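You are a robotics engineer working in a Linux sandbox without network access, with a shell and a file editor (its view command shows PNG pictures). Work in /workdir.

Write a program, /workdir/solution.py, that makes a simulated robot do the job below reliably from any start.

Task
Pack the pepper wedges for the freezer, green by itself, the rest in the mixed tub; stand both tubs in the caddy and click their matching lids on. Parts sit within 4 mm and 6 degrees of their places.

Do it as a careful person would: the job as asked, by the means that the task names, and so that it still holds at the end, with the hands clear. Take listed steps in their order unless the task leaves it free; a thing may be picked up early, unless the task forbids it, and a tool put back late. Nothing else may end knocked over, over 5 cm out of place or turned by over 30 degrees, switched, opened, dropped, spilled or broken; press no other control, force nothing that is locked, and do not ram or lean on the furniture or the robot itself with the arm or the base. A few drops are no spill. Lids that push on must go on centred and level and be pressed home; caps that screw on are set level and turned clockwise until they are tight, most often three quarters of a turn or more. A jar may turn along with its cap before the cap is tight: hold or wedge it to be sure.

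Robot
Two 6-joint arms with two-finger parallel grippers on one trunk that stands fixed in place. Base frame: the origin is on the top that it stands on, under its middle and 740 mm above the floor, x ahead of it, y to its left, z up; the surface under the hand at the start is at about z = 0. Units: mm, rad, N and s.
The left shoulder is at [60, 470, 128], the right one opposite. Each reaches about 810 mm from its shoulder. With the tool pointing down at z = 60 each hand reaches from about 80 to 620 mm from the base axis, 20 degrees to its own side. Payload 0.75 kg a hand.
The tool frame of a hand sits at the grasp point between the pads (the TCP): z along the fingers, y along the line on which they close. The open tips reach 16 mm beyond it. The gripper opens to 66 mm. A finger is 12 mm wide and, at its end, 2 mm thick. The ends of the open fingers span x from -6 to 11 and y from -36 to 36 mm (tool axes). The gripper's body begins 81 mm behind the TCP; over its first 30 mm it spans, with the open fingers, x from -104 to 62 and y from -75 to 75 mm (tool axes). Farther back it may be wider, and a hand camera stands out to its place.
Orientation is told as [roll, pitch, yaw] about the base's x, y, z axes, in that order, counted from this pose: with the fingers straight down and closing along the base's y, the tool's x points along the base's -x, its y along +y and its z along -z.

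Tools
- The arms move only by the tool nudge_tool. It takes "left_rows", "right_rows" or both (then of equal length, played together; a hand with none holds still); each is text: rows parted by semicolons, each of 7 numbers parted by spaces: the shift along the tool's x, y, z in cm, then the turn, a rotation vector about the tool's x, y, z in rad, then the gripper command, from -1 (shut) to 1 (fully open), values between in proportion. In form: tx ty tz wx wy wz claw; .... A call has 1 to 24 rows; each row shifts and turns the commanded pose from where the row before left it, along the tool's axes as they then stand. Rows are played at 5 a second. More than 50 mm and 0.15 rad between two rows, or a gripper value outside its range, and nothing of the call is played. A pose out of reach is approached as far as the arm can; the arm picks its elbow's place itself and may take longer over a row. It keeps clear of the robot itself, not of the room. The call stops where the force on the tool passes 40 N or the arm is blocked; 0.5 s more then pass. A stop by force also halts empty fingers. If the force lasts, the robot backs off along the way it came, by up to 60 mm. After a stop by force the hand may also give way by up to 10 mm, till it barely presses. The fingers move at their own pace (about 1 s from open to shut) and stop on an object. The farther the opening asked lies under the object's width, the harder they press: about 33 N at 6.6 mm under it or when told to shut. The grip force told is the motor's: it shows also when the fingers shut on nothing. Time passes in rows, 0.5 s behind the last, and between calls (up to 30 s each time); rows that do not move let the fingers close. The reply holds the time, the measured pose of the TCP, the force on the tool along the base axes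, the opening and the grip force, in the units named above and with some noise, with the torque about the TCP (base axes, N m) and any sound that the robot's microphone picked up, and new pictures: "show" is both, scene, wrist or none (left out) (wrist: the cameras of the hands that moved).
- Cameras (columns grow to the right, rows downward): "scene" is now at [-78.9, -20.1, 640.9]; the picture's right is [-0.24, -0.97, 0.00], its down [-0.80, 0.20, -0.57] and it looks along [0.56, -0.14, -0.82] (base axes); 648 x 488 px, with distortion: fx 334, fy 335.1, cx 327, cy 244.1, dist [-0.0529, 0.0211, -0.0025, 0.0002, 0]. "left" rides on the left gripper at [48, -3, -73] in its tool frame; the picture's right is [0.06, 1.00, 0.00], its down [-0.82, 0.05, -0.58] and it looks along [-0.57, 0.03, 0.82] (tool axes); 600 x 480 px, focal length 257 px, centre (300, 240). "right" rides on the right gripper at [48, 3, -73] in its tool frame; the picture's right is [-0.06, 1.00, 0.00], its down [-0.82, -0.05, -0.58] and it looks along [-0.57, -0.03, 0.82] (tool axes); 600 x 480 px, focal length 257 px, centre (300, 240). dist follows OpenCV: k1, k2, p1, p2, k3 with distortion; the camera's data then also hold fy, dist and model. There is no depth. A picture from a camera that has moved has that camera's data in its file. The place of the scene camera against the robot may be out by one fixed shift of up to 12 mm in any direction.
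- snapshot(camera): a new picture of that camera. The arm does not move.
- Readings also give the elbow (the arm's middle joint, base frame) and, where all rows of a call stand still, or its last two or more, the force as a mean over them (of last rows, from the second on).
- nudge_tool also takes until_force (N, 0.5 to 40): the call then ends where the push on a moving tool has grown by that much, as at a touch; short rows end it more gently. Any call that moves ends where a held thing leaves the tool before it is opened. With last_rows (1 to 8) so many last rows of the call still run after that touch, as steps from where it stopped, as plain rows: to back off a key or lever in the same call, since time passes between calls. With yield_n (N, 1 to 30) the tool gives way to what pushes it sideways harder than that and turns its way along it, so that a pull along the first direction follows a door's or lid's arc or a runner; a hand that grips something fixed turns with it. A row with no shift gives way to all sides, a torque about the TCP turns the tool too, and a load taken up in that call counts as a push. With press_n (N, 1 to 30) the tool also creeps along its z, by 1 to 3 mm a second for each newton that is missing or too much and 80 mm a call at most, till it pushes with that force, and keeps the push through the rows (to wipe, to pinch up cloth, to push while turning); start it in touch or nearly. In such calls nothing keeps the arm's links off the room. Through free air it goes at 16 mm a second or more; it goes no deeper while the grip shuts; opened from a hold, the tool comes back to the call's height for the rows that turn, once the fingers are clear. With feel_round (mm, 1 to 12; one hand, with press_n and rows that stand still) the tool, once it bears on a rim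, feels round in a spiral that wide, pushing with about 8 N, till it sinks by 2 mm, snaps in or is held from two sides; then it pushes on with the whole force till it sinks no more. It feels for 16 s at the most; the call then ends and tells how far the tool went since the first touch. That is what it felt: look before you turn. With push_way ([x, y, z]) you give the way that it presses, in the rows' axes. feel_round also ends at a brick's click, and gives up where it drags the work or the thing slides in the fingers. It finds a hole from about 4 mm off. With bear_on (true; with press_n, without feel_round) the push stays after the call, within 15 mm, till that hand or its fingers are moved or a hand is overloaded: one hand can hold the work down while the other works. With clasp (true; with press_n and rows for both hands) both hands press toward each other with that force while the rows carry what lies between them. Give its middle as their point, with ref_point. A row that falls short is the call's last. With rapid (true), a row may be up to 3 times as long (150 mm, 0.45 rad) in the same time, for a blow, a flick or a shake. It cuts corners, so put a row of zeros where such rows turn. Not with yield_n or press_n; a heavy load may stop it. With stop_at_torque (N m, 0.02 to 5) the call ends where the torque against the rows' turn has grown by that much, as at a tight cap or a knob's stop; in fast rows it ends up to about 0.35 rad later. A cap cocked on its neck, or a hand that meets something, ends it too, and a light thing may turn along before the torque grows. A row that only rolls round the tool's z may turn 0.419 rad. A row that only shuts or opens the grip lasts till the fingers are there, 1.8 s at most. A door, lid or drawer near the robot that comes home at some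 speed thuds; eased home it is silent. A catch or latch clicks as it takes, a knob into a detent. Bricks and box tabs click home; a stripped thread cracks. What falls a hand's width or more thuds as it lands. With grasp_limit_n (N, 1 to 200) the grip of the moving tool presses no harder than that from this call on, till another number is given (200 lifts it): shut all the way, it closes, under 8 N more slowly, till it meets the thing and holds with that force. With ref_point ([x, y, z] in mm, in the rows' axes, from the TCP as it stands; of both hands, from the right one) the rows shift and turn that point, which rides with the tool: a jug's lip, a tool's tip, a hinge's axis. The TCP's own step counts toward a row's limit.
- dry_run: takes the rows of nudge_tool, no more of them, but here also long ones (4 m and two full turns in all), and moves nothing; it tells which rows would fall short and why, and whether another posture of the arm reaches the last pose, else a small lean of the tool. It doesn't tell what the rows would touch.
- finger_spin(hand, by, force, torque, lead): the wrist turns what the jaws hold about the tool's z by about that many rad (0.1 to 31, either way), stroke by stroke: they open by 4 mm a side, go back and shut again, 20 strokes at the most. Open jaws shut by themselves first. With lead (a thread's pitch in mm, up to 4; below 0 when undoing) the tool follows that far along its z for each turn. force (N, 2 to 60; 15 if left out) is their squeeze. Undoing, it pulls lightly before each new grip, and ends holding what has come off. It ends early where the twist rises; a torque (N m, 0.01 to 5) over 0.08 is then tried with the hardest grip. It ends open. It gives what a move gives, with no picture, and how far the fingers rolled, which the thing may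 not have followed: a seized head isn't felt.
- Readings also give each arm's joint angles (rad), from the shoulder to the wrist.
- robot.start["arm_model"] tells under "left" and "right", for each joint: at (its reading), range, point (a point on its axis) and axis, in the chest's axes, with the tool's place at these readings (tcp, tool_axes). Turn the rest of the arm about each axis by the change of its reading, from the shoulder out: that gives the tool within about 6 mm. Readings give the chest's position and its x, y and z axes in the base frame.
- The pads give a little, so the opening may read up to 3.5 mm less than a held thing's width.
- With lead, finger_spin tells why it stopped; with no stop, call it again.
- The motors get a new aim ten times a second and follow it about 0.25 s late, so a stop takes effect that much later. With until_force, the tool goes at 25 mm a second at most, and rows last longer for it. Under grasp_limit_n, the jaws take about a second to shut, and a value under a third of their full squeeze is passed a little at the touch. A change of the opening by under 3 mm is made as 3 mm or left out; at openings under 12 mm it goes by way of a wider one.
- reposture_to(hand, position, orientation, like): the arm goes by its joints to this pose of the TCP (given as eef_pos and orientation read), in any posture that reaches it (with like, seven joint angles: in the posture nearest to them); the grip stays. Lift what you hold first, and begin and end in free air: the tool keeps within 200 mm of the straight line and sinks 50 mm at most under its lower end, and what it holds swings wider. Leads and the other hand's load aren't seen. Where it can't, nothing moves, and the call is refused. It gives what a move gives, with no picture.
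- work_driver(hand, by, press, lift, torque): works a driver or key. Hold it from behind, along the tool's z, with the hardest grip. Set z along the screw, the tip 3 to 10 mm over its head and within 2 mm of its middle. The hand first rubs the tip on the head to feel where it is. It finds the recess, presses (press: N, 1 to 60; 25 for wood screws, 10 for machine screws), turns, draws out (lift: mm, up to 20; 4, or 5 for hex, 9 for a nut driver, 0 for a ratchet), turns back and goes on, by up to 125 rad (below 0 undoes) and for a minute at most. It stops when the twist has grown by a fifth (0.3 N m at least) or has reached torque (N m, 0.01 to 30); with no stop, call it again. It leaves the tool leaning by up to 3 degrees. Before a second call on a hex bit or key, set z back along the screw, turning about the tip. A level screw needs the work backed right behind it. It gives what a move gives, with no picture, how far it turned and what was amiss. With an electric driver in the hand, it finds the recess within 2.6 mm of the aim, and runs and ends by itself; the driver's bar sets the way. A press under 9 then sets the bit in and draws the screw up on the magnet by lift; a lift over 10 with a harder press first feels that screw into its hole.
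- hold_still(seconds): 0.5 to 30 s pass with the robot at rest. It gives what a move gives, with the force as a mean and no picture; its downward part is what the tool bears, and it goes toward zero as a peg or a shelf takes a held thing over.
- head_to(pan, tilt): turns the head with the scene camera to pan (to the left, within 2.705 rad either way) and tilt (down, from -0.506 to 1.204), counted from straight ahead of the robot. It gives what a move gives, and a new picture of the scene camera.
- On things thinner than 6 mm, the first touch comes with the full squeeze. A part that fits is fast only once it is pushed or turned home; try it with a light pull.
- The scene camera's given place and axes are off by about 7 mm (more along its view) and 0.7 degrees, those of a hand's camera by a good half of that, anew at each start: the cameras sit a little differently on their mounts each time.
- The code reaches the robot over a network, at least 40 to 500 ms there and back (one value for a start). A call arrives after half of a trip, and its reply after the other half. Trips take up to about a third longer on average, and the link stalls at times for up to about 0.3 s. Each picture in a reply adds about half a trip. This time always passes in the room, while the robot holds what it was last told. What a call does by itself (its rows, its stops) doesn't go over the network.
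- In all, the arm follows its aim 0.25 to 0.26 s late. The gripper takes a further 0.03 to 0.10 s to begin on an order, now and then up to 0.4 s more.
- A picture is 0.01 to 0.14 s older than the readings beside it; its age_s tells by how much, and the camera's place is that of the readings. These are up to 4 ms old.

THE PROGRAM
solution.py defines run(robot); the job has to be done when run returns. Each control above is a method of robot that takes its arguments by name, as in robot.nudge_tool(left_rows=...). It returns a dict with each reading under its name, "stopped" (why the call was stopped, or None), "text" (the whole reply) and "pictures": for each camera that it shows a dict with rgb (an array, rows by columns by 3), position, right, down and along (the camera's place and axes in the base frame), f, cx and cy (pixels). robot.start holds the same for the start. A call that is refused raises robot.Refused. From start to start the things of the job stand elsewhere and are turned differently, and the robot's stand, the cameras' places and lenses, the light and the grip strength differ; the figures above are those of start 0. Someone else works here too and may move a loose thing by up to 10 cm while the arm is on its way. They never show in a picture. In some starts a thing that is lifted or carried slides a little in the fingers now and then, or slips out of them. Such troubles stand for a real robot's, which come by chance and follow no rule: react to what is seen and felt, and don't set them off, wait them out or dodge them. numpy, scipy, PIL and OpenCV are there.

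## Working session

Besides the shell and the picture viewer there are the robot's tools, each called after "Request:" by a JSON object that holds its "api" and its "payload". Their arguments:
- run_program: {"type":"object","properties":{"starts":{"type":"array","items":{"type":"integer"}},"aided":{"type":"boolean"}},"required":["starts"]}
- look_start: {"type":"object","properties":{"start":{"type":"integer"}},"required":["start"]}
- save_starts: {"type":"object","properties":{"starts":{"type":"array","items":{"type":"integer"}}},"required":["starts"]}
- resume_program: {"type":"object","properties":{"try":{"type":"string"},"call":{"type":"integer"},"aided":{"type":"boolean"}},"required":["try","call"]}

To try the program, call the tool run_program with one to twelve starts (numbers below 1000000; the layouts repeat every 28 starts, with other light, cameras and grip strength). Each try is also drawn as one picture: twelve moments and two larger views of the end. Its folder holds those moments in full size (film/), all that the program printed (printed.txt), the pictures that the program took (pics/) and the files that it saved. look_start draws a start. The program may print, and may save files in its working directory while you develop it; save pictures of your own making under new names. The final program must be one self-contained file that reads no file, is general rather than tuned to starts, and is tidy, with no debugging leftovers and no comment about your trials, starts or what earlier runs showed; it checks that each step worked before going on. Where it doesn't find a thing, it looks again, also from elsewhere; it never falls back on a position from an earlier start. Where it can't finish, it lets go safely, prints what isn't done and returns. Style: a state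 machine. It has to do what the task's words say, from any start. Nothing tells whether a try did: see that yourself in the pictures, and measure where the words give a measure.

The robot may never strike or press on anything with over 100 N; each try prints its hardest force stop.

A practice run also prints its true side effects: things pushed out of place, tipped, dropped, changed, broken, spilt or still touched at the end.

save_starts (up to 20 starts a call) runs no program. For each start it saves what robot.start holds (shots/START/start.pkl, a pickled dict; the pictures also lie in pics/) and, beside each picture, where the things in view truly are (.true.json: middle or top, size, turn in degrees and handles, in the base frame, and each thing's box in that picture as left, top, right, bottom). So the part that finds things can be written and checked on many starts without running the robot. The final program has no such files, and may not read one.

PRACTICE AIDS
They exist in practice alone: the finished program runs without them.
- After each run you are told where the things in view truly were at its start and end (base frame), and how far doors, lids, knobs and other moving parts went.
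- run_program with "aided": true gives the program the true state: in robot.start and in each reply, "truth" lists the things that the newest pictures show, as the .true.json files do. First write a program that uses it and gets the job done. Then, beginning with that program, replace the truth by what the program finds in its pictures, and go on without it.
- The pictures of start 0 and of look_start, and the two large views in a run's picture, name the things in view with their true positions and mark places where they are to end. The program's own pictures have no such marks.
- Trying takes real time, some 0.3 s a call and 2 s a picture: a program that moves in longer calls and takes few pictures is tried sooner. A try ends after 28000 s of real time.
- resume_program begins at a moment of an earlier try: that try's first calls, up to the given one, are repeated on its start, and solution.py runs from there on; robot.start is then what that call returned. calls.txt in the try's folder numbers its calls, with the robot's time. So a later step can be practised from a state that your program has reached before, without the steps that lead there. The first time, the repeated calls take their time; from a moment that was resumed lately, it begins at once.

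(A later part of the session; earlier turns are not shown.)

```bash
cd /workdir; cat src/30_things.py src/40_wedges.py
```

```text
# ----------------------------------------------------------------------------- searching pictures

GREEN, MIXED = COLOURS = "green", "mixed"
TABLE = np.array([[10.0, -660.0], [700.0, 440.0]])      # the part of the top that is searched


def vividness(channels):
    """How far a colour is from those of wood and of white things."""
    return np.hypot(np.maximum(channels[..., WARM] - 0.85, 0), channels[..., TINT])


def gaudiness(channels):
    """Like vividness, but keener where the red is bright, as glare washes yellow and orange out."""
    glare = np.clip((channels @ [1, 0.47, 0.2] - 4.9) / 0.46, 0, 1)
    return np.maximum(vividness(channels), glare * (2 * np.abs(channels[..., TINT]) + channels[..., WARM] - WOOD_WARMTH))


def greenness(channels):
    return -channels[..., TINT] - 0.7 * channels[..., WARM]


def widened(mask):
    return cv2.dilate(mask.astype(np.uint8), np.ones((3, 3))) > 0


class Plan:
    """A picture laid out on a level plane, to be searched with patterns."""

    def __init__(self, view, z, bounds=TABLE, step=3.0):
        self.step = step
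        x, y = np.meshgrid(*[np.arange(low, high, step) for low, high in np.transpose(bounds)], indexing="ij")
        self.points = np.dstack([x, y, np.full_like(x, z)])
        pixels = view.project(self.points)
        self.channels = view.sample(view.channels, pixels)
        ahead = (self.points - view.camera.p) @ view.camera.R[:, 2] > 20
        self.known = view.shows(pixels) & ahead & (view.sample(view.rgb, pixels).max(-1) > 24)

    def best_places(self, feature, pattern, radius, yaws=(0,), count=3):
        """The poses at which a pattern, given as weights over x and y, answers most to a feature."""
        offsets = np.arange(-(radius // self.step), radius // self.step + 1) * self.step
        x, y = np.meshgrid(offsets, offsets, indexing="ij")
        feature = np.where(self.known, feature, 0).astype(np.float32)
        answers = []
        for yaw in yaws:
            weights = pattern(x * np.cos(yaw) + y * np.sin(yaw), y * np.cos(yaw) - x * np.sin(yaw)).astype(np.float32)
            answers.append(cv2.filter2D(feature, -1, weights / np.abs(weights).sum(), borderType=cv2.BORDER_CONSTANT))
        score, which, places = np.max(answers, 0), np.argmax(answers, 0), []
        for _ in range(count):
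            cell = np.unravel_index(score.argmax(), score.shape)
            if score[cell] > 0:
                places.append(standing(self.points[cell], 0, yaws[which[cell]]))
            score[apart(self.points, self.points[cell]) < 0.6 * radius] = 0
        return places

    @property
    def whiteness(self):
        warmth = self.channels[..., WARM]
        return np.where((warmth > -0.15) & (vividness(self.channels) < 0.5), np.clip((0.45 - warmth) / 0.2, -1, 1), -0.5)


def best_fit(view, shape, guesses, least, slack):
    """The best of the fits that begin at the guesses, if it is good enough."""
    reaches = (5, 4, 3, 2, 2) if view.tool is None else (14, 10, 8, 6, 4, 3, 2, 2)
    fits = [(fit_outline(view, shape, guess, slack, reaches), guess) for guess in guesses]
    fits = [fit for fit, guess in fits if fit.merit > least and norm(fit.pose.R[:, 2] - guess.R[:, 2]) < 0.15 + 2 * slack[4]]
    return max(fits, key=lambda fit: fit.merit, default=None)


# ----------------------------------------------------------------------------- board, caddy, tubs, lids, leaflets

WELL_OFFSET, WELL_FLOOR, RING_INSIDE, RING_OUTSIDE, RING_HEIGHT = 57.0, 4.0, 47.3, 50.7, 22.0
TUB_FOOT, TUB_RIM, TUB_HEIGHT, BAND_HEIGHT = 42.5, 49.0, 54.0, 42.5
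LID_RADIUS, LID_SKIRT, LID_HEIGHT, HANDLE_LENGTH, HANDLE_WIDTH = 53.0, 10.0, 26.0, 44.0, 13.0
LID_SEAT = 48.0         # from a tub's bottom to that of its lid, clicked on
LEAFLET_WIDTH, LEAFLET_HEIGHT, LEAFLET_SLOPE = 420.0, 265.0, 0.51
FARTHEST_SHIFT = 220.0  # how far from its last place a thing is looked for
ANY_TILT = 20, 20, 20, 0.3, 0.3, 0.1


class Thing:
    """A thing that is found by its outline. Each kind has shape(eye) for its marks, guesses(view, z) for
    where it might be, and the least merit of a true fit. Its drums (x, radius, top, hollow) enclose what
    stands up from it, and middle is the height at which its outline pins it down best."""
    name, least, drums, middle = "", 0.5, (), 0.0

    def __init__(self):
        self.pose, self.z = None, 0.0       # where it was last seen, and the height at which it stands
        self.base, self.riders = None, []   # what it has been put in or on, and what has been put on it
        self.askew = False                  # whether it may lie at any height and tilt, as after a fall

    def exposed(self, view):
        return view

    def refit(self, view, least, slack):
        """Its fit within some millimetres of where it was last seen."""
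        guesses = [self.pose] + [self.pose.shifted(shift) for shift in 6 * circle(6)[0]]
        return best_fit(self.exposed(view), self.shape, guesses, least, slack)

    def find(self, view):
        """Its fit wherever it may have got to."""
        view, heights = self.exposed(view), (0, RING_HEIGHT, TUB_HEIGHT) if self.askew else [self.z]
        guesses = [guess.shifted(z * UP) for z in heights for guess in self.guesses(view, z)]
        if self.pose:
            guesses = [self.pose] + [guess for guess in guesses if apart(guess.p, self.pose.p) < FARTHEST_SHIFT]
        return best_fit(view, self.shape, guesses, self.least, ANY_TILT if self.askew else view.slack)

    def note(self, view, fit):
        """Takes its place from a fit, trusting its known height more than the fit's."""
        place = view.onto(view.project(fit.pose.of(self.middle * UP)), self.z + self.middle)
        self.move_to(fit.pose if self.askew else standing(place, self.z, fit.pose.yaw))

    def move_to(self, pose):
        """Its riders go along. Each kind looks the same after half a turn, so the nearer way round is taken."""
        if self.pose:
            pose = pose.spun(np.pi * (pose.R[:, 0] @ self.pose.R[:, 0] < 0))
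            for rider in self.riders:
                rider.move_to(standing((pose * self.pose.inv()).of(rider.pose.p), rider.pose.p[2], rider.pose.yaw))
        self.pose = pose

    def put(self, pose, base=None):
        """Notes that it now stands at a pose, on its base if it has got there."""
        if self.base:
            self.base.riders.remove(self)
        if base:
            base.riders.append(self)
        self.pose, self.z, self.base, self.askew = pose, pose.p[2], base, False

    def lose(self, pose):
        """Notes that it is only known to be somewhere near a pose."""
        self.put(standing(pose.p))
        self.askew = True

    @property
    def hull(self):
        """Points round it, in its own axes."""
        return np.vstack([circle(16)[0] * radius + [x, 0, z] for x, radius, top, _ in self.drums for z in (0, top)])


class Slab(Thing):
    """A white plate with rounded corners."""
    size, corner, height = (0.0, 0.0), 0.0, 0.0

    def __init__(self):
        super().__init__()
        points, normals = [], []
        bends = np.array([heading(angle) for angle in np.linspace(0, np.pi / 2, int(self.corner / 3))[1:-1]])
        for quarter in range(4):
            (a, b), spin = np.roll(self.size, quarter) / 2 - self.corner, about_z(quarter * np.pi / 2).T
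            side = [[a + self.corner, y, 0] for y in np.linspace(-b, b, int(b / 2.2))]
            points += [side @ spin, (vec(a, b, 0) + self.corner * bends) @ spin]
            normals += [np.tile(spin[0], (len(side), 1)), bends @ spin]
        self.points, self.normals = np.vstack(points), np.vstack(normals)

    def shape(self, eye):
        averted = ((eye - self.points) * self.normals).sum(1) < 0
        return marks(self.points + self.height * averted[:, None] * UP, np.cross(UP, self.normals), self.normals, WARM, 0.2)

    def guesses(self, view, z):
        def pattern(x, y):
            out = np.maximum(np.abs(x) - self.size[0] / 2, np.abs(y) - self.size[1] / 2)
            return np.where(out < 0, np.where(out > -15, 1, 0.15), -1.0 * (out < 15))

        plan = Plan(view, z + 6, step=5)
        return plan.best_places(plan.whiteness, pattern, 160, np.arange(0, np.pi, 0.1), 4)

    def exposed(self, view):
        """The view less what lies on the slab."""
        view = copy.copy(view)
        view.clear = np.where(widened(vividness(view.channels) > 0.45), 0, view.clear)
        for rider in self.riders:
            view.hide(rider.pose.of(rider.hull))
        return view

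    def holds(self, points, margin=0.0):
        return (np.abs(self.pose.inv().of(points)[..., :2]) < np.divide(self.size, 2) + margin).all(-1)


class Board(Slab):
    name, size, corner, height = "board", (240.0, 160.0), 12.0, 10.0


class Caddy(Slab):
    name, size, corner, height, least = "caddy", (226.0, 112.0), 29.0, WELL_FLOOR, 0.3
    drums = [(x, RING_OUTSIDE + 1, RING_HEIGHT, RING_INSIDE) for x in (-WELL_OFFSET, WELL_OFFSET)]

    def shape(self, eye):
        plate, (radial, tangent) = super().shape(eye), circle(48)
        past_rings = eye + (plate[:, :3] - eye) * (1 - RING_HEIGHT / eye[2])
        rows = [plate[apart(np.abs(past_rings), [WELL_OFFSET, 0]) > RING_OUTSIDE + 3]]
        for side in (-1, 1):
            top = vec(side * WELL_OFFSET, 0, RING_HEIGHT)
            far = (unit(eye - top - RING_INSIDE * radial) * radial).sum(1) < -0.3
            rows += [marks(top + RING_OUTSIDE * radial, tangent, radial, LIGHT, -0.12),
                     marks(top + RING_INSIDE * radial, tangent, radial, LIGHT, 0.12),
                     marks(top + RING_INSIDE * radial + (WELL_FLOOR - RING_HEIGHT) * UP, tangent, radial, LIGHT, -0.1)[far]]
        return np.vstack(rows)

    @property
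    def wells(self):
        return self.pose.of([[x, 0, WELL_FLOOR] for x in (-WELL_OFFSET, WELL_OFFSET)])

    def well(self, colour):
        """The floor of the well for a tub: the one that is still free, or else the left one for the green tub."""
        if self.riders:
            return max(self.wells, key=lambda well: apart(well, self.riders[0].pose.p))
        return (max if colour == GREEN else min)(self.wells, key=lambda well: well[1] + 0.2 * well[0])


def tub_radius(z):
    return TUB_FOOT + (TUB_RIM - TUB_FOOT) * z / TUB_HEIGHT


class Tub(Thing):
    """A clear tub. Off the bare wood it shows only by its coloured band."""
    least, drums, middle = 0.33, [(0, TUB_RIM + 1, TUB_HEIGHT, 0)], BAND_HEIGHT

    def __init__(self, colour):
        super().__init__()
        self.name, self.colour, self.tint = f"{colour} tub", colour, -1 if colour == GREEN else 1

    def shape(self, eye):
        radial, tangent = circle(72)
        rise = radial * (TUB_RIM - TUB_FOOT) / TUB_HEIGHT + UP
        middle = radial * tub_radius(BAND_HEIGHT) + BAND_HEIGHT * UP
        facing = (unit(eye - middle) * unit(np.cross(tangent, rise))).sum(1)
        if norm(eye - BAND_HEIGHT * UP) < 110:      # from so near, the band has two edges
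            return np.vstack([marks(middle + side * rise, tangent, side * rise, TINT, -0.08 * self.tint)[np.abs(facing) > 0.1]
                              for side in (-3.5, 3.5)])
        band = marks(middle, tangent, 3.5 * rise, TINT, 0.08 * self.tint, True)
        return band if self.z or self.askew else np.vstack([
            band[np.abs(facing) > 0.06],
            marks(radial * TUB_RIM + TUB_HEIGHT * UP, tangent, radial, WARM, 0.06)[facing < -0.1],
            marks(radial * TUB_FOOT, tangent, radial, WARM, 0.06)[facing > 0.1],
            marks(radial * 40 + 2 * UP, tangent, radial, WARM, 0.06)[facing < -0.15]])

    def guesses(self, view, z):
        def pattern(x, y):
            off = (np.hypot(x, y) - tub_radius(BAND_HEIGHT)) / 4
            return (1 - off ** 2) * np.exp(-off ** 2 / 2)

        plan = Plan(view, z + BAND_HEIGHT)
        plan.known &= ~widened(vividness(plan.channels) > 0.7)
        tint = plan.channels[..., TINT] - np.median(plan.channels[..., TINT][plan.known])
        return plan.best_places(np.clip(tint * self.tint, -0.15, 0.15), pattern, 63, count=4)

    def contents(self, view):
        """The places, on a 3 mm grid, where its floor is covered with pepper."""
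        plan = Plan(view, self.pose.p[2] + 10, self.pose.p[:2] + [[-40], [40]])
        return plan.points[plan.known & (vividness(plan.channels) > 0.6) & (apart(plan.points, self.pose.p) < TUB_FOOT - 2)]


class Lid(Thing):
    drums, middle = [(0, LID_RADIUS + 1, LID_SKIRT, 0), (0, HANDLE_LENGTH / 2, LID_HEIGHT, 0)], LID_SKIRT / 2

    def __init__(self, colour):
        super().__init__()
        self.name, self.colour = f"{colour} tub's lid", colour
        self.moved = False      # whether it has been put down in a better place
        self.clicked = False    # whether it has been heard to click on

    def shape(self, eye):
        radial, tangent = circle(72)
        averted = ((eye - radial * LID_RADIUS) * radial).sum(1) < 0
        channel, contrast = (TINT, 0.3) if self.colour == GREEN else (WARM, -0.3)
        return marks(radial * LID_RADIUS + LID_SKIRT * averted[:, None] * UP, tangent, radial, channel, contrast)

    def coloured(self, channels):
        return (gaudiness(channels) > 0.4) & ((greenness(channels) > 0.1) == (self.colour == GREEN))

    def guesses(self, view, z):
        def pattern(x, y):
            return np.where(np.hypot(x, y) < LID_RADIUS, 1, -1.0 * (np.hypot(x, y) < LID_RADIUS + 15))

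        plan = Plan(view, z + LID_SKIRT * 0.7)
        return plan.best_places(self.coloured(plan.channels), pattern, 70, count=2)

    def fills_place(self, view):
        """Whether its colour shows all over where its top should be."""
        pixels = view.project(self.pose.of(38 * circle(24)[0] + LID_SKIRT * UP))
        return (self.coloured(view.sample(view.channels, pixels)) | ~view.shows(pixels)).mean() > 0.7

    def align(self, view):
        """Turns its pose till x runs along the handle, going by the shading along the handle's edges."""
        along = np.linspace(-0.42, 0.42, 12)[:, None] * [HANDLE_LENGTH, 0, 0]
        poses, scores = [self.pose.spun(yaw) for yaw in np.radians(np.arange(0, 180, 3))], []
        for pose in poses:
            near = np.sign(pose.inv().of(view.camera.p)[1])
            rows = np.vstack([marks(along + [0, side * HANDLE_WIDTH / 2, z], [1, 0, 0], [0, side, 0], LIGHT, 0.1)
                              for side, z in ((-1, LID_HEIGHT), (1, LID_HEIGHT), (near, LID_SKIRT))])
            match = np.tanh(responses(view, pose, rows, 3)[3] / 2).reshape(3, len(along), -1)
            scores.append(np.abs(match.mean(1)).max(1).sum())
        self.pose = poses[np.argmax(np.convolve(np.tile(scores, 3), [1, 2, 3, 2, 1], "same")[len(poses):-len(poses)])]


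LEAFLET_RISE = vec(LEAFLET_SLOPE, 0, 1)
LEAFLET_FACE = np.array([LEAFLET_RISE * z * LEAFLET_HEIGHT + [0, y * LEAFLET_WIDTH, 0]
                         for z in np.linspace(0.04, 1, 10) for y in np.linspace(-0.5, 0.5, 15)])


def leaflet_shape(eye):
    """A leaflet's origin is the middle of its foot, and it leans back along its x."""
    across = np.linspace(-0.48, 0.48, 40)[:, None] * [0, LEAFLET_WIDTH, 0]
    rows = [marks(across, [0, 1, 0], [-1, 0, 0], WARM, 0.15),
            marks(across[::2] + LEAFLET_HEIGHT * LEAFLET_RISE, [0, 1, 0], LEAFLET_RISE, LIGHT, -0.15)]
    for side in (-1, 1):
        edge = np.linspace(100, 255, 14)[:, None] * LEAFLET_RISE + [0, side * LEAFLET_WIDTH / 2, 0]
        rows.append(marks(edge, LEAFLET_RISE, [0, side, 0], LIGHT, -0.15))
    return np.vstack(rows)


def find_leaflets(view):
    def pattern(x, y):
        beside = np.abs(y) - LEAFLET_WIDTH / 2
        return np.where((x > 0) & (beside < 0), 1.0 * (x < 25), -1.0 * ((np.abs(x) < 25) & (beside < 25)))

    plan, found = Plan(view, 0, [[330, -700], [720, 900]], 5), []
    for guess in plan.best_places(plan.whiteness, pattern, 240, np.arange(-0.6, 0.61, 0.05), 5):
        fit = best_fit(view, leaflet_shape, [guess * Pose([0, y, 0]) for y in range(-60, 61, 20)], 0.45, view.slack)
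        if fit and all(apart(fit.pose.p, other.p) > 300 for other in found):
            found.append(fit.pose)
    return found


# ----------------------------------------------------------------------------- wedges

def wedge_skin():
    """Points on a wedge's skin. Its x runs from foot to foot, its y along it, and its z to its crown."""
    arc, sections = np.linspace(-1.45, 1.45, 11), [-12.3, 0, 8, 12.3]
    return np.vstack([np.c_[np.interp(y, sections, [15.4, 16.5, 15.6, 11.6]) * np.sin(arc), np.full_like(arc, y),
                            np.interp(y, sections, [13.0, 14.3, 14.5, 14.0]) * np.cos(arc) - 7.5]
                      for y in (-12.3, -6, 0, 4, 8, 12.3)])


def wedge_postures():
    """Ways to lie, each with a cost for how unusual it is: on its feet, on end, on its back, or leaning."""
    ways = [(0, 0, 0.0), (90, 0, 0.05), (-90, 0, 0.05), (180, 0, 0.3)]
    ways += [(tip, 0, 0.2) for tip in (-75, -60, -45, -30, -15, 15, 30, 45, 60, 75)]
    ways += [(0, roll, 0.15) for roll in (-20, -10, 10, 20)]
    ways += [(tip, roll, 0.3) for tip in (-50, -20, 20, 50) for roll in (-20, 20)]
    yaws = [about_z(yaw) for yaw in np.radians(np.arange(0, 360, 5))]
    axes = [yaw @ Rotation.from_euler("xy", [tip, roll], degrees=True).as_matrix() for tip, roll, _ in ways for yaw in yaws]
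    return np.array(axes), np.repeat([cost for _, _, cost in ways], len(yaws))


WEDGE_SKIN = wedge_skin()
POSTURE_AXES, POSTURE_COSTS = wedge_postures()


class Wedge:
    """A patch of pepper in a picture: its pixels, its colour and about where it lies."""

    def __init__(self, view, pixels, z):
        self.pixels, self.p = pixels, view.onto(pixels.mean(0), z)
        channels = view.channels[pixels[:, 1], pixels[:, 0]]
        self.colour = GREEN if np.percentile(greenness(channels), 80) > -0.08 else MIXED
        self.gaudiness = np.percentile(gaudiness(channels), 80)
        self.sight = Pose(view.camera.p, swing(UP, self.p - view.camera.p))
        self.distance = norm(self.p - view.camera.p)
        rays = view.rays(cv2.convexHull(pixels)[:, 0]) @ self.sight.R
        self.outline = (self.distance * rays[:, :2] / rays[:, 2:]).astype(np.float32)
        self.across = 2 * cv2.minEnclosingCircle(self.outline)[1]
        self.area = cv2.contourArea(self.outline)
        self.whole = view.shows(pixels[:, None] + [[-2, -2], [-2, 2], [2, -2], [2, 2]]).mean() > 0.995
        self.pose, self.misfit, self.evidence = None, np.inf, []

    def fit(self, floor, evidence=()):
        """Finds the pose, resting at the floor's height, whose outline is most like the patch's.
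        The evidence holds each posture's misfit in earlier pictures."""
        directions = circle(32)[0][:, :2]
        seen = (self.outline @ directions.T).max(0) + self.distance / 150 * (0.35 if self.colour == GREEN else -0.45)
        corners = WEDGE_SKIN @ POSTURE_AXES.transpose(0, 2, 1) @ self.sight.R
        drawn = ((corners[..., :2] / (1 + corners[..., 2:] / self.distance)) @ directions.T).max(1)
        shifts = (seen - drawn) @ directions / (len(directions) / 2)
        rest = seen - drawn - shifts @ directions.T
        growth = np.clip((rest * drawn).sum(1) / (drawn * drawn).sum(1), -0.15, 0.15)
        misfit = np.sqrt(np.mean((rest - growth[:, None] * drawn) ** 2, 1))
        self.evidence = [*evidence, misfit + 20 * growth ** 2]
        best = np.argmin(np.mean(self.evidence, 0) + POSTURE_COSTS)
        axes, ray = POSTURE_AXES[best], self.sight.R @ vec(shifts[best], self.distance)
        height = floor - (WEDGE_SKIN @ axes[2]).min() + 1
        self.p = self.sight.p + ray * (height - self.sight.p[2]) / ray[2]
        self.pose, self.misfit = Pose(self.p, axes), misfit[best]


def find_wedges(view, z=12.0):
    """The patches of a wedge's size and colour. Patches of several wedges that touch are split."""
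    vivid = (gaudiness(view.channels) > 0.33 + 5 / (view.rgb.max(-1) + 1)) & (view.clear > 0)
    vivid = cv2.morphologyEx(cv2.medianBlur(vivid.astype(np.uint8), 3), cv2.MORPH_CLOSE, np.ones((3, 3)))
    _, labels, boxes, _ = cv2.connectedComponentsWithStats(vivid)
    found = []
    for label in np.flatnonzero(boxes[1:, cv2.CC_STAT_AREA] >= 12) + 1:
        pixels = np.argwhere(labels == label)[:, ::-1].astype(np.int32)
        parts = [Wedge(view, pixels, z)]
        if parts[0].across > 92:
            continue
        channels = view.channels[pixels[:, 1], pixels[:, 0]]
        green, strong = greenness(channels) > -0.08, vividness(channels) > 0.9
        if parts[0].across > 53 and parts[0].area > 700 or min((green & strong).mean(), (~green & strong).mean()) > 0.12:
            features = np.c_[pixels, green * np.ptp(pixels, axis=0).max() / 2].astype(np.float32)
            groups = 2 if parts[0].area < 2000 else 3
            which = cv2.kmeans(features, groups, None, (cv2.TERM_CRITERIA_MAX_ITER, 20, 0), 3, cv2.KMEANS_PP_CENTERS)[1][:, 0]
            parts = [Wedge(view, pixels[which == k], z) for k in range(groups)]
        found += [part for part in parts if part.gaudiness > 0.55 and part.area * min(part.gaudiness, 2) > 220
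                  and (TABLE[0] < part.p[:2]).all() and (part.p[:2] < TABLE[1]).all()]
    return found
```

```bash
cd /workdir; cat src/50_table.py src/60_grasps.py
```

```text
# ----------------------------------------------------------------------------- the table

TRUNK_RADIUS = 65.0
ARM_FOOT = (105.0, 30.0), (72.0, 200.0)     # radius and height of its plate and of its column
LOWEST_TRAVEL = 75


def hand_points(opening):
    """Points on the outside of a hand, in its own axes."""
    fingers = [[x + spread * k, side * (opening / 2 + 2 + 0.47 * k), TIP - k]
               for x, spread in ((8, 0.19), (-2, -0.345)) for side in (-1, 1) for k in (0, 16, 32, 50, 70)]
    body = [[x, y, z] for x in np.linspace(-104, 62, 5) for y in np.linspace(-75, 75, 5) for z in (-81, -130)]
    return np.array(fingers + body + [[70, 0, -58]], float)


def cheapest(options):
    """The option with the least cost, which each holds in its first place."""
    return min(options, key=lambda option: option[0])


def drum_gap(points, centre, radius, top, hollow=0.0):
    distance = apart(points, centre)
    side, above = np.maximum(distance - radius, hollow - distance), points[..., 2] - top
    return np.hypot(np.maximum(side, 0), np.maximum(above, 0)) + np.minimum(np.maximum(side, above), 0)


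def leaflet_gap(points):
    x, y, z = np.moveaxis(points, -1, 0)
    return np.max([(LEAFLET_SLOPE * z - x) / norm(LEAFLET_RISE), np.abs(y) - LEAFLET_WIDTH / 2, z - LEAFLET_HEIGHT, x - 200], 0)


class Table:
    """Where the things on the top were last seen."""

    def __init__(self, shoulders):
        self.posts = [(vec(0, 0), TRUNK_RADIUS, 700.0)] + [(p, radius, top) for p in shoulders for radius, top in ARM_FOOT]
        self.board, self.caddy = Board(), Caddy()
        self.tubs, self.lids = ({colour: kind(colour) for colour in COLOURS} for kind in (Tub, Lid))
        self.vessels = [*self.tubs.values(), *self.lids.values()]
        self.things = [self.board, self.caddy] + self.vessels
        self.leaflets, self.wedges = [], []

    def hide_leaflets(self, view):
        for leaflet in self.leaflets:
            face = leaflet.of(LEAFLET_FACE)
            ahead = face[unit(face - view.camera.p) @ view.camera.R[:, 2] > 0.42]
            if len(ahead) > 2:
                view.hide(ahead, 1)

    def loose_wedges(self, view):
        """The wedges in a picture that lie outside the tubs."""
        vessels = [thing for thing in self.vessels if thing.pose]
        if view.tool is None:
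            for thing in vessels:
                view.hide(thing.pose.of(thing.hull), 5 if isinstance(thing, Lid) else 1)
        return [wedge for wedge in find_wedges(view) if all(apart(wedge.p, thing.pose.p) > 45 for thing in vessels)
                and all(leaflet_gap(leaflet.inv().of(wedge.p)) > -10 for leaflet in self.leaflets)]

    def lies_on_top(self, view, wedge):
        """Whether a patch has wood, the board or the caddy round it, as a printed picture has not."""
        ring = wedge.p * [1, 1, 0] + 36 * circle(24)[0]
        channels = view.sample(view.channels, view.project(ring))
        return ((channels[:, WARM] > 0.37) & (vividness(channels) < 0.3) | (self.floor(ring) > 0)).mean() > 0.3

    def floor(self, points, margin=0.0):
        """The height of the board, the caddy's plate or the top under the points."""
        height = np.zeros(np.shape(points)[:-1])
        for slab in (self.caddy, self.board):
            if slab.pose:
                height = np.where(slab.holds(points, margin), slab.height, height)
        return height

    def room(self, points, skip=()):
        """How far each point is from the nearest thing that stands up from the top."""
        drums = self.posts + [(wedge.p, 16, wedge.p[2] + 10) for wedge in self.wedges if wedge not in skip]
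        drums += [(thing.pose.of([x, 0, 0]), radius, thing.pose.p[2] + top, hollow)
                  for thing in self.things if thing.pose and thing not in skip for x, radius, top, hollow in thing.drums]
        return np.min([drum_gap(points, *drum) for drum in drums] + [leaflet_gap(L.inv().of(points)) - 8 for L in self.leaflets], 0)

    def crowding(self, points, wanted, skip=()):
        """A cost for having less room round the points than is wanted."""
        return (2.5 * max(1 - self.room(points, skip).min() / wanted, 0)) ** 2

    def free_spots(self, radius, skip=()):
        """Places with a flat floor and nothing standing within the radius."""
        grid = np.array([[x, y, 0.0] for x in range(120, 480, 10) for y in range(-480, 220, 10)])
        grid[:, 2] = self.floor(grid)
        flat = self.floor(grid, 20 + 0.4 * radius) == self.floor(grid, -20 - 0.4 * radius)
        return grid[flat & (grid[:, 2] != WELL_FLOOR) & (self.room(grid * [1, 1, 0], skip) > radius)]

    def hazards(self, wedge):
        """What a wedge had better not be carried over: centre, radius and cost."""
        return ([(tub.pose.p, TUB_RIM + 25, 400) for tub in self.tubs.values() if tub.colour != wedge.colour]
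                + [(lid.pose.p, LID_RADIUS + 15, 100) for lid in self.lids.values()]
                + [(well, RING_OUTSIDE, 25) for well in self.caddy.wells])

    def route(self, arm, goal, points, skip=(), hazards=()):
        """Poses that lead up, over and down to the goal, by a short way that leaves room round
        the points of the hand and its load and passes over few hazards."""
        begin, plans = arm.pose, []
        inward = -np.sign(arm.shoulder[1])
        stops = [arm.shoulder + r * heading(inward * angle) for r in (250, 340, 430) for angle in (0, 0.3, 0.6, 0.85, 1.1)]
        for height in range(LOWEST_TRAVEL, 200, 15):
            first, last = (pose.shifted(max(height - pose.p[2], 0) * UP) for pose in (begin, goal))
            if apart(begin.p, goal.p) < 30 and height == LOWEST_TRAVEL:
                plans.append([begin, goal])
            plans.append([first, last])
            plans += [[first] + [Pose(vec(stop[:2], height), about_z(arm.outward(stop) - arm.outward(pose.p)) @ pose.R)
                                 for pose in (begin, goal)] + [last] for stop in stops]

        def length(plan):
            corners = np.array([pose.p for pose in [begin] + plan + [goal]])
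            return norm(np.diff(corners, axis=0) * [1, 1, 2], axis=1).sum() + 20 * len(plan)

        wanted = min(18, *(self.room(pose.shifted(150 * UP - pose.p * UP).of(points), skip).min() - 3 for pose in (begin, goal)))

        def risk(plan):
            path = plan[:1] + [pose for a, b in zip(plan, plan[1:]) for pose in arm.line(a, b, 25)]
            room = self.room(np.array([pose.of(points) for pose in path]), skip).min(1)
            room -= 30 * np.array([arm.overtwisted(pose) for pose in path])
            passed = sum(cost for centre, radius, cost in hazards for pose in path if apart(pose.p, centre) < radius)
            return 150 * max(wanted - room.min(), 0) + passed

        best, least = None, np.inf
        for plan in sorted(plans, key=length):
            if length(plan) < least:
                least, best = cheapest([(least, best), (length(plan) + risk(plan), plan)])
        return best + [goal] if best[-1].p[2] > goal.p[2] else best


# ----------------------------------------------------------------------------- choosing poses

# The wedge's axis to close along, the pads' place on its z, the tips' height over the floor, and a cost.
WEDGE_GRIPS = (1, 3.0, 4.5, 0.0), (0, -3.5, 2.5, 1.4), (2, 1.0, 3.5, 2.5)
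PITCHES = 0.0, -0.14, 0.14, -0.28, 0.28, -0.42, 0.42
ROLLS = 0.0, -0.12, 0.12, -0.24, 0.24
TURNS = np.radians(np.arange(0, 360, 15))


def easiest(arm, options):
    """The pose of the cheapest option, the turn from where the hand is counted in."""
    return cheapest([(cost + arm.detour(pose), pose) for cost, pose in options])[1]


def viewpoint(arm, table, place, height, points, skip=(), aside=0.0):
    """A pose above a place, from which the hand's camera shows it, with the hand turned aside by about so much."""
    options = []
    for twist in np.arange(-2.7, 2.71, 0.3):
        for back in (0, 25, 50):
            p = vec(place[:2], height) + back * unit(vec(300, arm.shoulder[1] / 2, 0) - place * [1, 1, 0])
            pose = arm.within_reach(Pose(p, hand_axes(arm.outward(place) + twist)))
            cost = arm.strain(pose) + table.crowding(pose.of(points), 30, skip) + back / 15
            options.append((cost + max(aside - abs(twist), 0), pose))
    return cheapest(options)[1]


def lean_needed(arm, place):
    return arm.within_reach(Pose(vec(place[:2], 45), hand_axes(arm.outward(place)))).lean


def tip_points(*widths):
    return np.array([[x, side * width / 2, TIP] for x in (-2, 8) for side in (-1, 1) for width in widths])


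def over_floor(table, pose, points, height):
    """The pose, moved along the fingers till the lowest of its points is so high over its floor."""
    points = pose.of(points)
    return pose * Pose([0, 0, (table.floor(points, 4) + height - points[:, 2]).max() / pose.R[2, 2]])


def wedge_grasp(arm, table, wedge, failed):
    """The best pose to take a wedge from, and the opening for it. It shuns ways of closing that have
    failed, and closing across the arch of a wedge that lies on its feet, whose flanks slope.
    With each look at the wedge it holds more to the way that the hand already stands."""
    skin, options, steadiness = wedge.pose.of(WEDGE_SKIN), [], 1 + (len(wedge.evidence) - 1) ** 2
    for axis, offset, height, cost in WEDGE_GRIPS:
        way = wedge.pose.R[:, axis]
        if abs(way[2]) > 0.65:
            continue
        across, sloping = unit(way * [1, 1, 0]), (axis == 0) * max(wedge.pose.R[2, 2], 0) ** 2
        middle, extent = wedge.pose.of([0, 0, offset]), skin @ across
        middle += across * ((extent.min() + extent.max()) / 2 - middle @ across)
        width = np.ptp(extent)
        cost += 6 * way[2] ** 2 + 4 * sloping + 2 * sum(abs(across @ earlier) > 0.9 for earlier in failed)
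        for flip, roll, pitch in itertools.product((-1, 1), ROLLS, PITCHES):
            pose = arm.within_reach(Pose(vec(middle[:2], 45), hand_axes(bearing(across) + flip * np.pi / 2, [roll, pitch, 0])))
            pose = pose.shifted(vec(middle[:2], wedge.p[2]) - pose.of([PAD, 0, TIP - 6]))
            posed = cost + 8 * pose.lean ** 2 + 12 * pose.R[2, 1] ** 2 + arm.strain(pose) + steadiness * arm.detour(pose)
            for spare in (18, 12, 6):
                tips = tip_points(*np.linspace(width, width + spare + 4, 5))
                grasp = over_floor(table, pose, tips, height)
                bite = skin[:, 2].min() + 14 - grasp.of(tip_points(width))[:, 2].reshape(2, 2).mean(0).max()
                total = posed + ((18 - spare) / 8) ** 2 + (max(10 + sloping - bite, 0) / (3 - 2 * sloping)) ** 2
                if not options or total < cheapest(options)[0]:
                    total += table.crowding(grasp.of(hand_points(width + spare)), 9, [wedge]) + 2 * table.crowding(grasp.of(tips), 5, [wedge])
                    options.append((total, grasp, width + spare))
    return cheapest(options)[1:]


def release_in_tub(arm, table, tub, covered, opening):
    """A pose with the fingers in a tub, clear of its wall and beside the wedges already in it, or else above them."""
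    options, points, yaw = [], hand_points(opening), yaw_and_lean(arm.pose.R)[0]
    for aside in (0, -0.5, 0.5, -1.0, 1.0):
        axes = arm.within_reach(Pose(tub.pose.p + 45 * UP, hand_axes(yaw + aside))).R
        for x in range(-24, 25, 4):
            for y in range(-12, 13, 6):
                tips = tub.pose.p + axes @ [x, y, 0] * [1, 1, 0]
                beneath = (apart(covered, tips) < 19).sum()
                pose = Pose(tips + (29 + min(beneath / 2, 13)) * UP - axes @ [PAD, 0, TIP], axes)
                inside = tub.pose.inv().of(pose.of(points))
                inside = inside[inside[:, 2] < TUB_HEIGHT + 6]
                room = (tub_radius(inside[:, 2]) - apart(inside, vec(0, 0))).min()
                options.append((max(9 - room, 0) + beneath / 15 - min(abs(x), 20) / 10 + abs(aside) / 3, pose))
    options.sort(key=lambda option: option[0])
    return cheapest([(cost + arm.strain(pose) + table.crowding(pose.of(points), 16, [tub]), pose) for cost, pose in options[:60]])[1]


def tub_hold(flip, pitch):
    """The hand's pose in a tub's axes, with the wall between the pads."""
    taper = np.arctan2(TUB_RIM - TUB_FOOT, TUB_HEIGHT)
    axes = turn([0, taper, 0]) @ hand_axes(flip * np.pi / 2, [0, pitch, 0])
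    return Pose(vec(tub_radius(45) - 1, 0, 45) - axes @ [PAD, 0, 6], axes)


def lid_hold(pitch):
    """The hand's pose in a lid's axes, with the handle between the pads."""
    axes = hand_axes(0, [0, pitch, 0])
    return Pose(vec(0, 0, LID_SKIRT + 8.5 + 5 * abs(pitch)) - axes @ [PAD, 0, TIP - 6], axes)


def turned_options(arm, table, thing, pose, hold, turns=TURNS):
    """(cost, pose) for the hand that holds a round thing at a pose, turned each way."""
    hands = [pose.spun(angle) * hold for angle in turns]
    return [(arm.strain(hand) + table.crowding(hand.of(hand_points(30)), 16, [thing]), hand) for hand in hands]


def lid_grasps(arm, table, lid, pitch):
    """(cost, pose) for the hand that takes a lid, from either end of its handle."""
    return turned_options(arm, table, lid, lid.pose, lid_hold(pitch), (0, np.pi))


def lid_seats(arm, table, tub, pitch):
    """(cost, pose) for the hand that presses a lid on, the handle rather along the caddy than across it."""
    seat = standing(tub.pose.p, tub.pose.p[2] + LID_SEAT, table.caddy.pose.yaw)
    options = turned_options(arm, table, tub, seat, lid_hold(pitch), TURNS[::6])
    return [(cost + 6 * (quarter % 2), hand) for quarter, (cost, hand) in enumerate(options)]
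```

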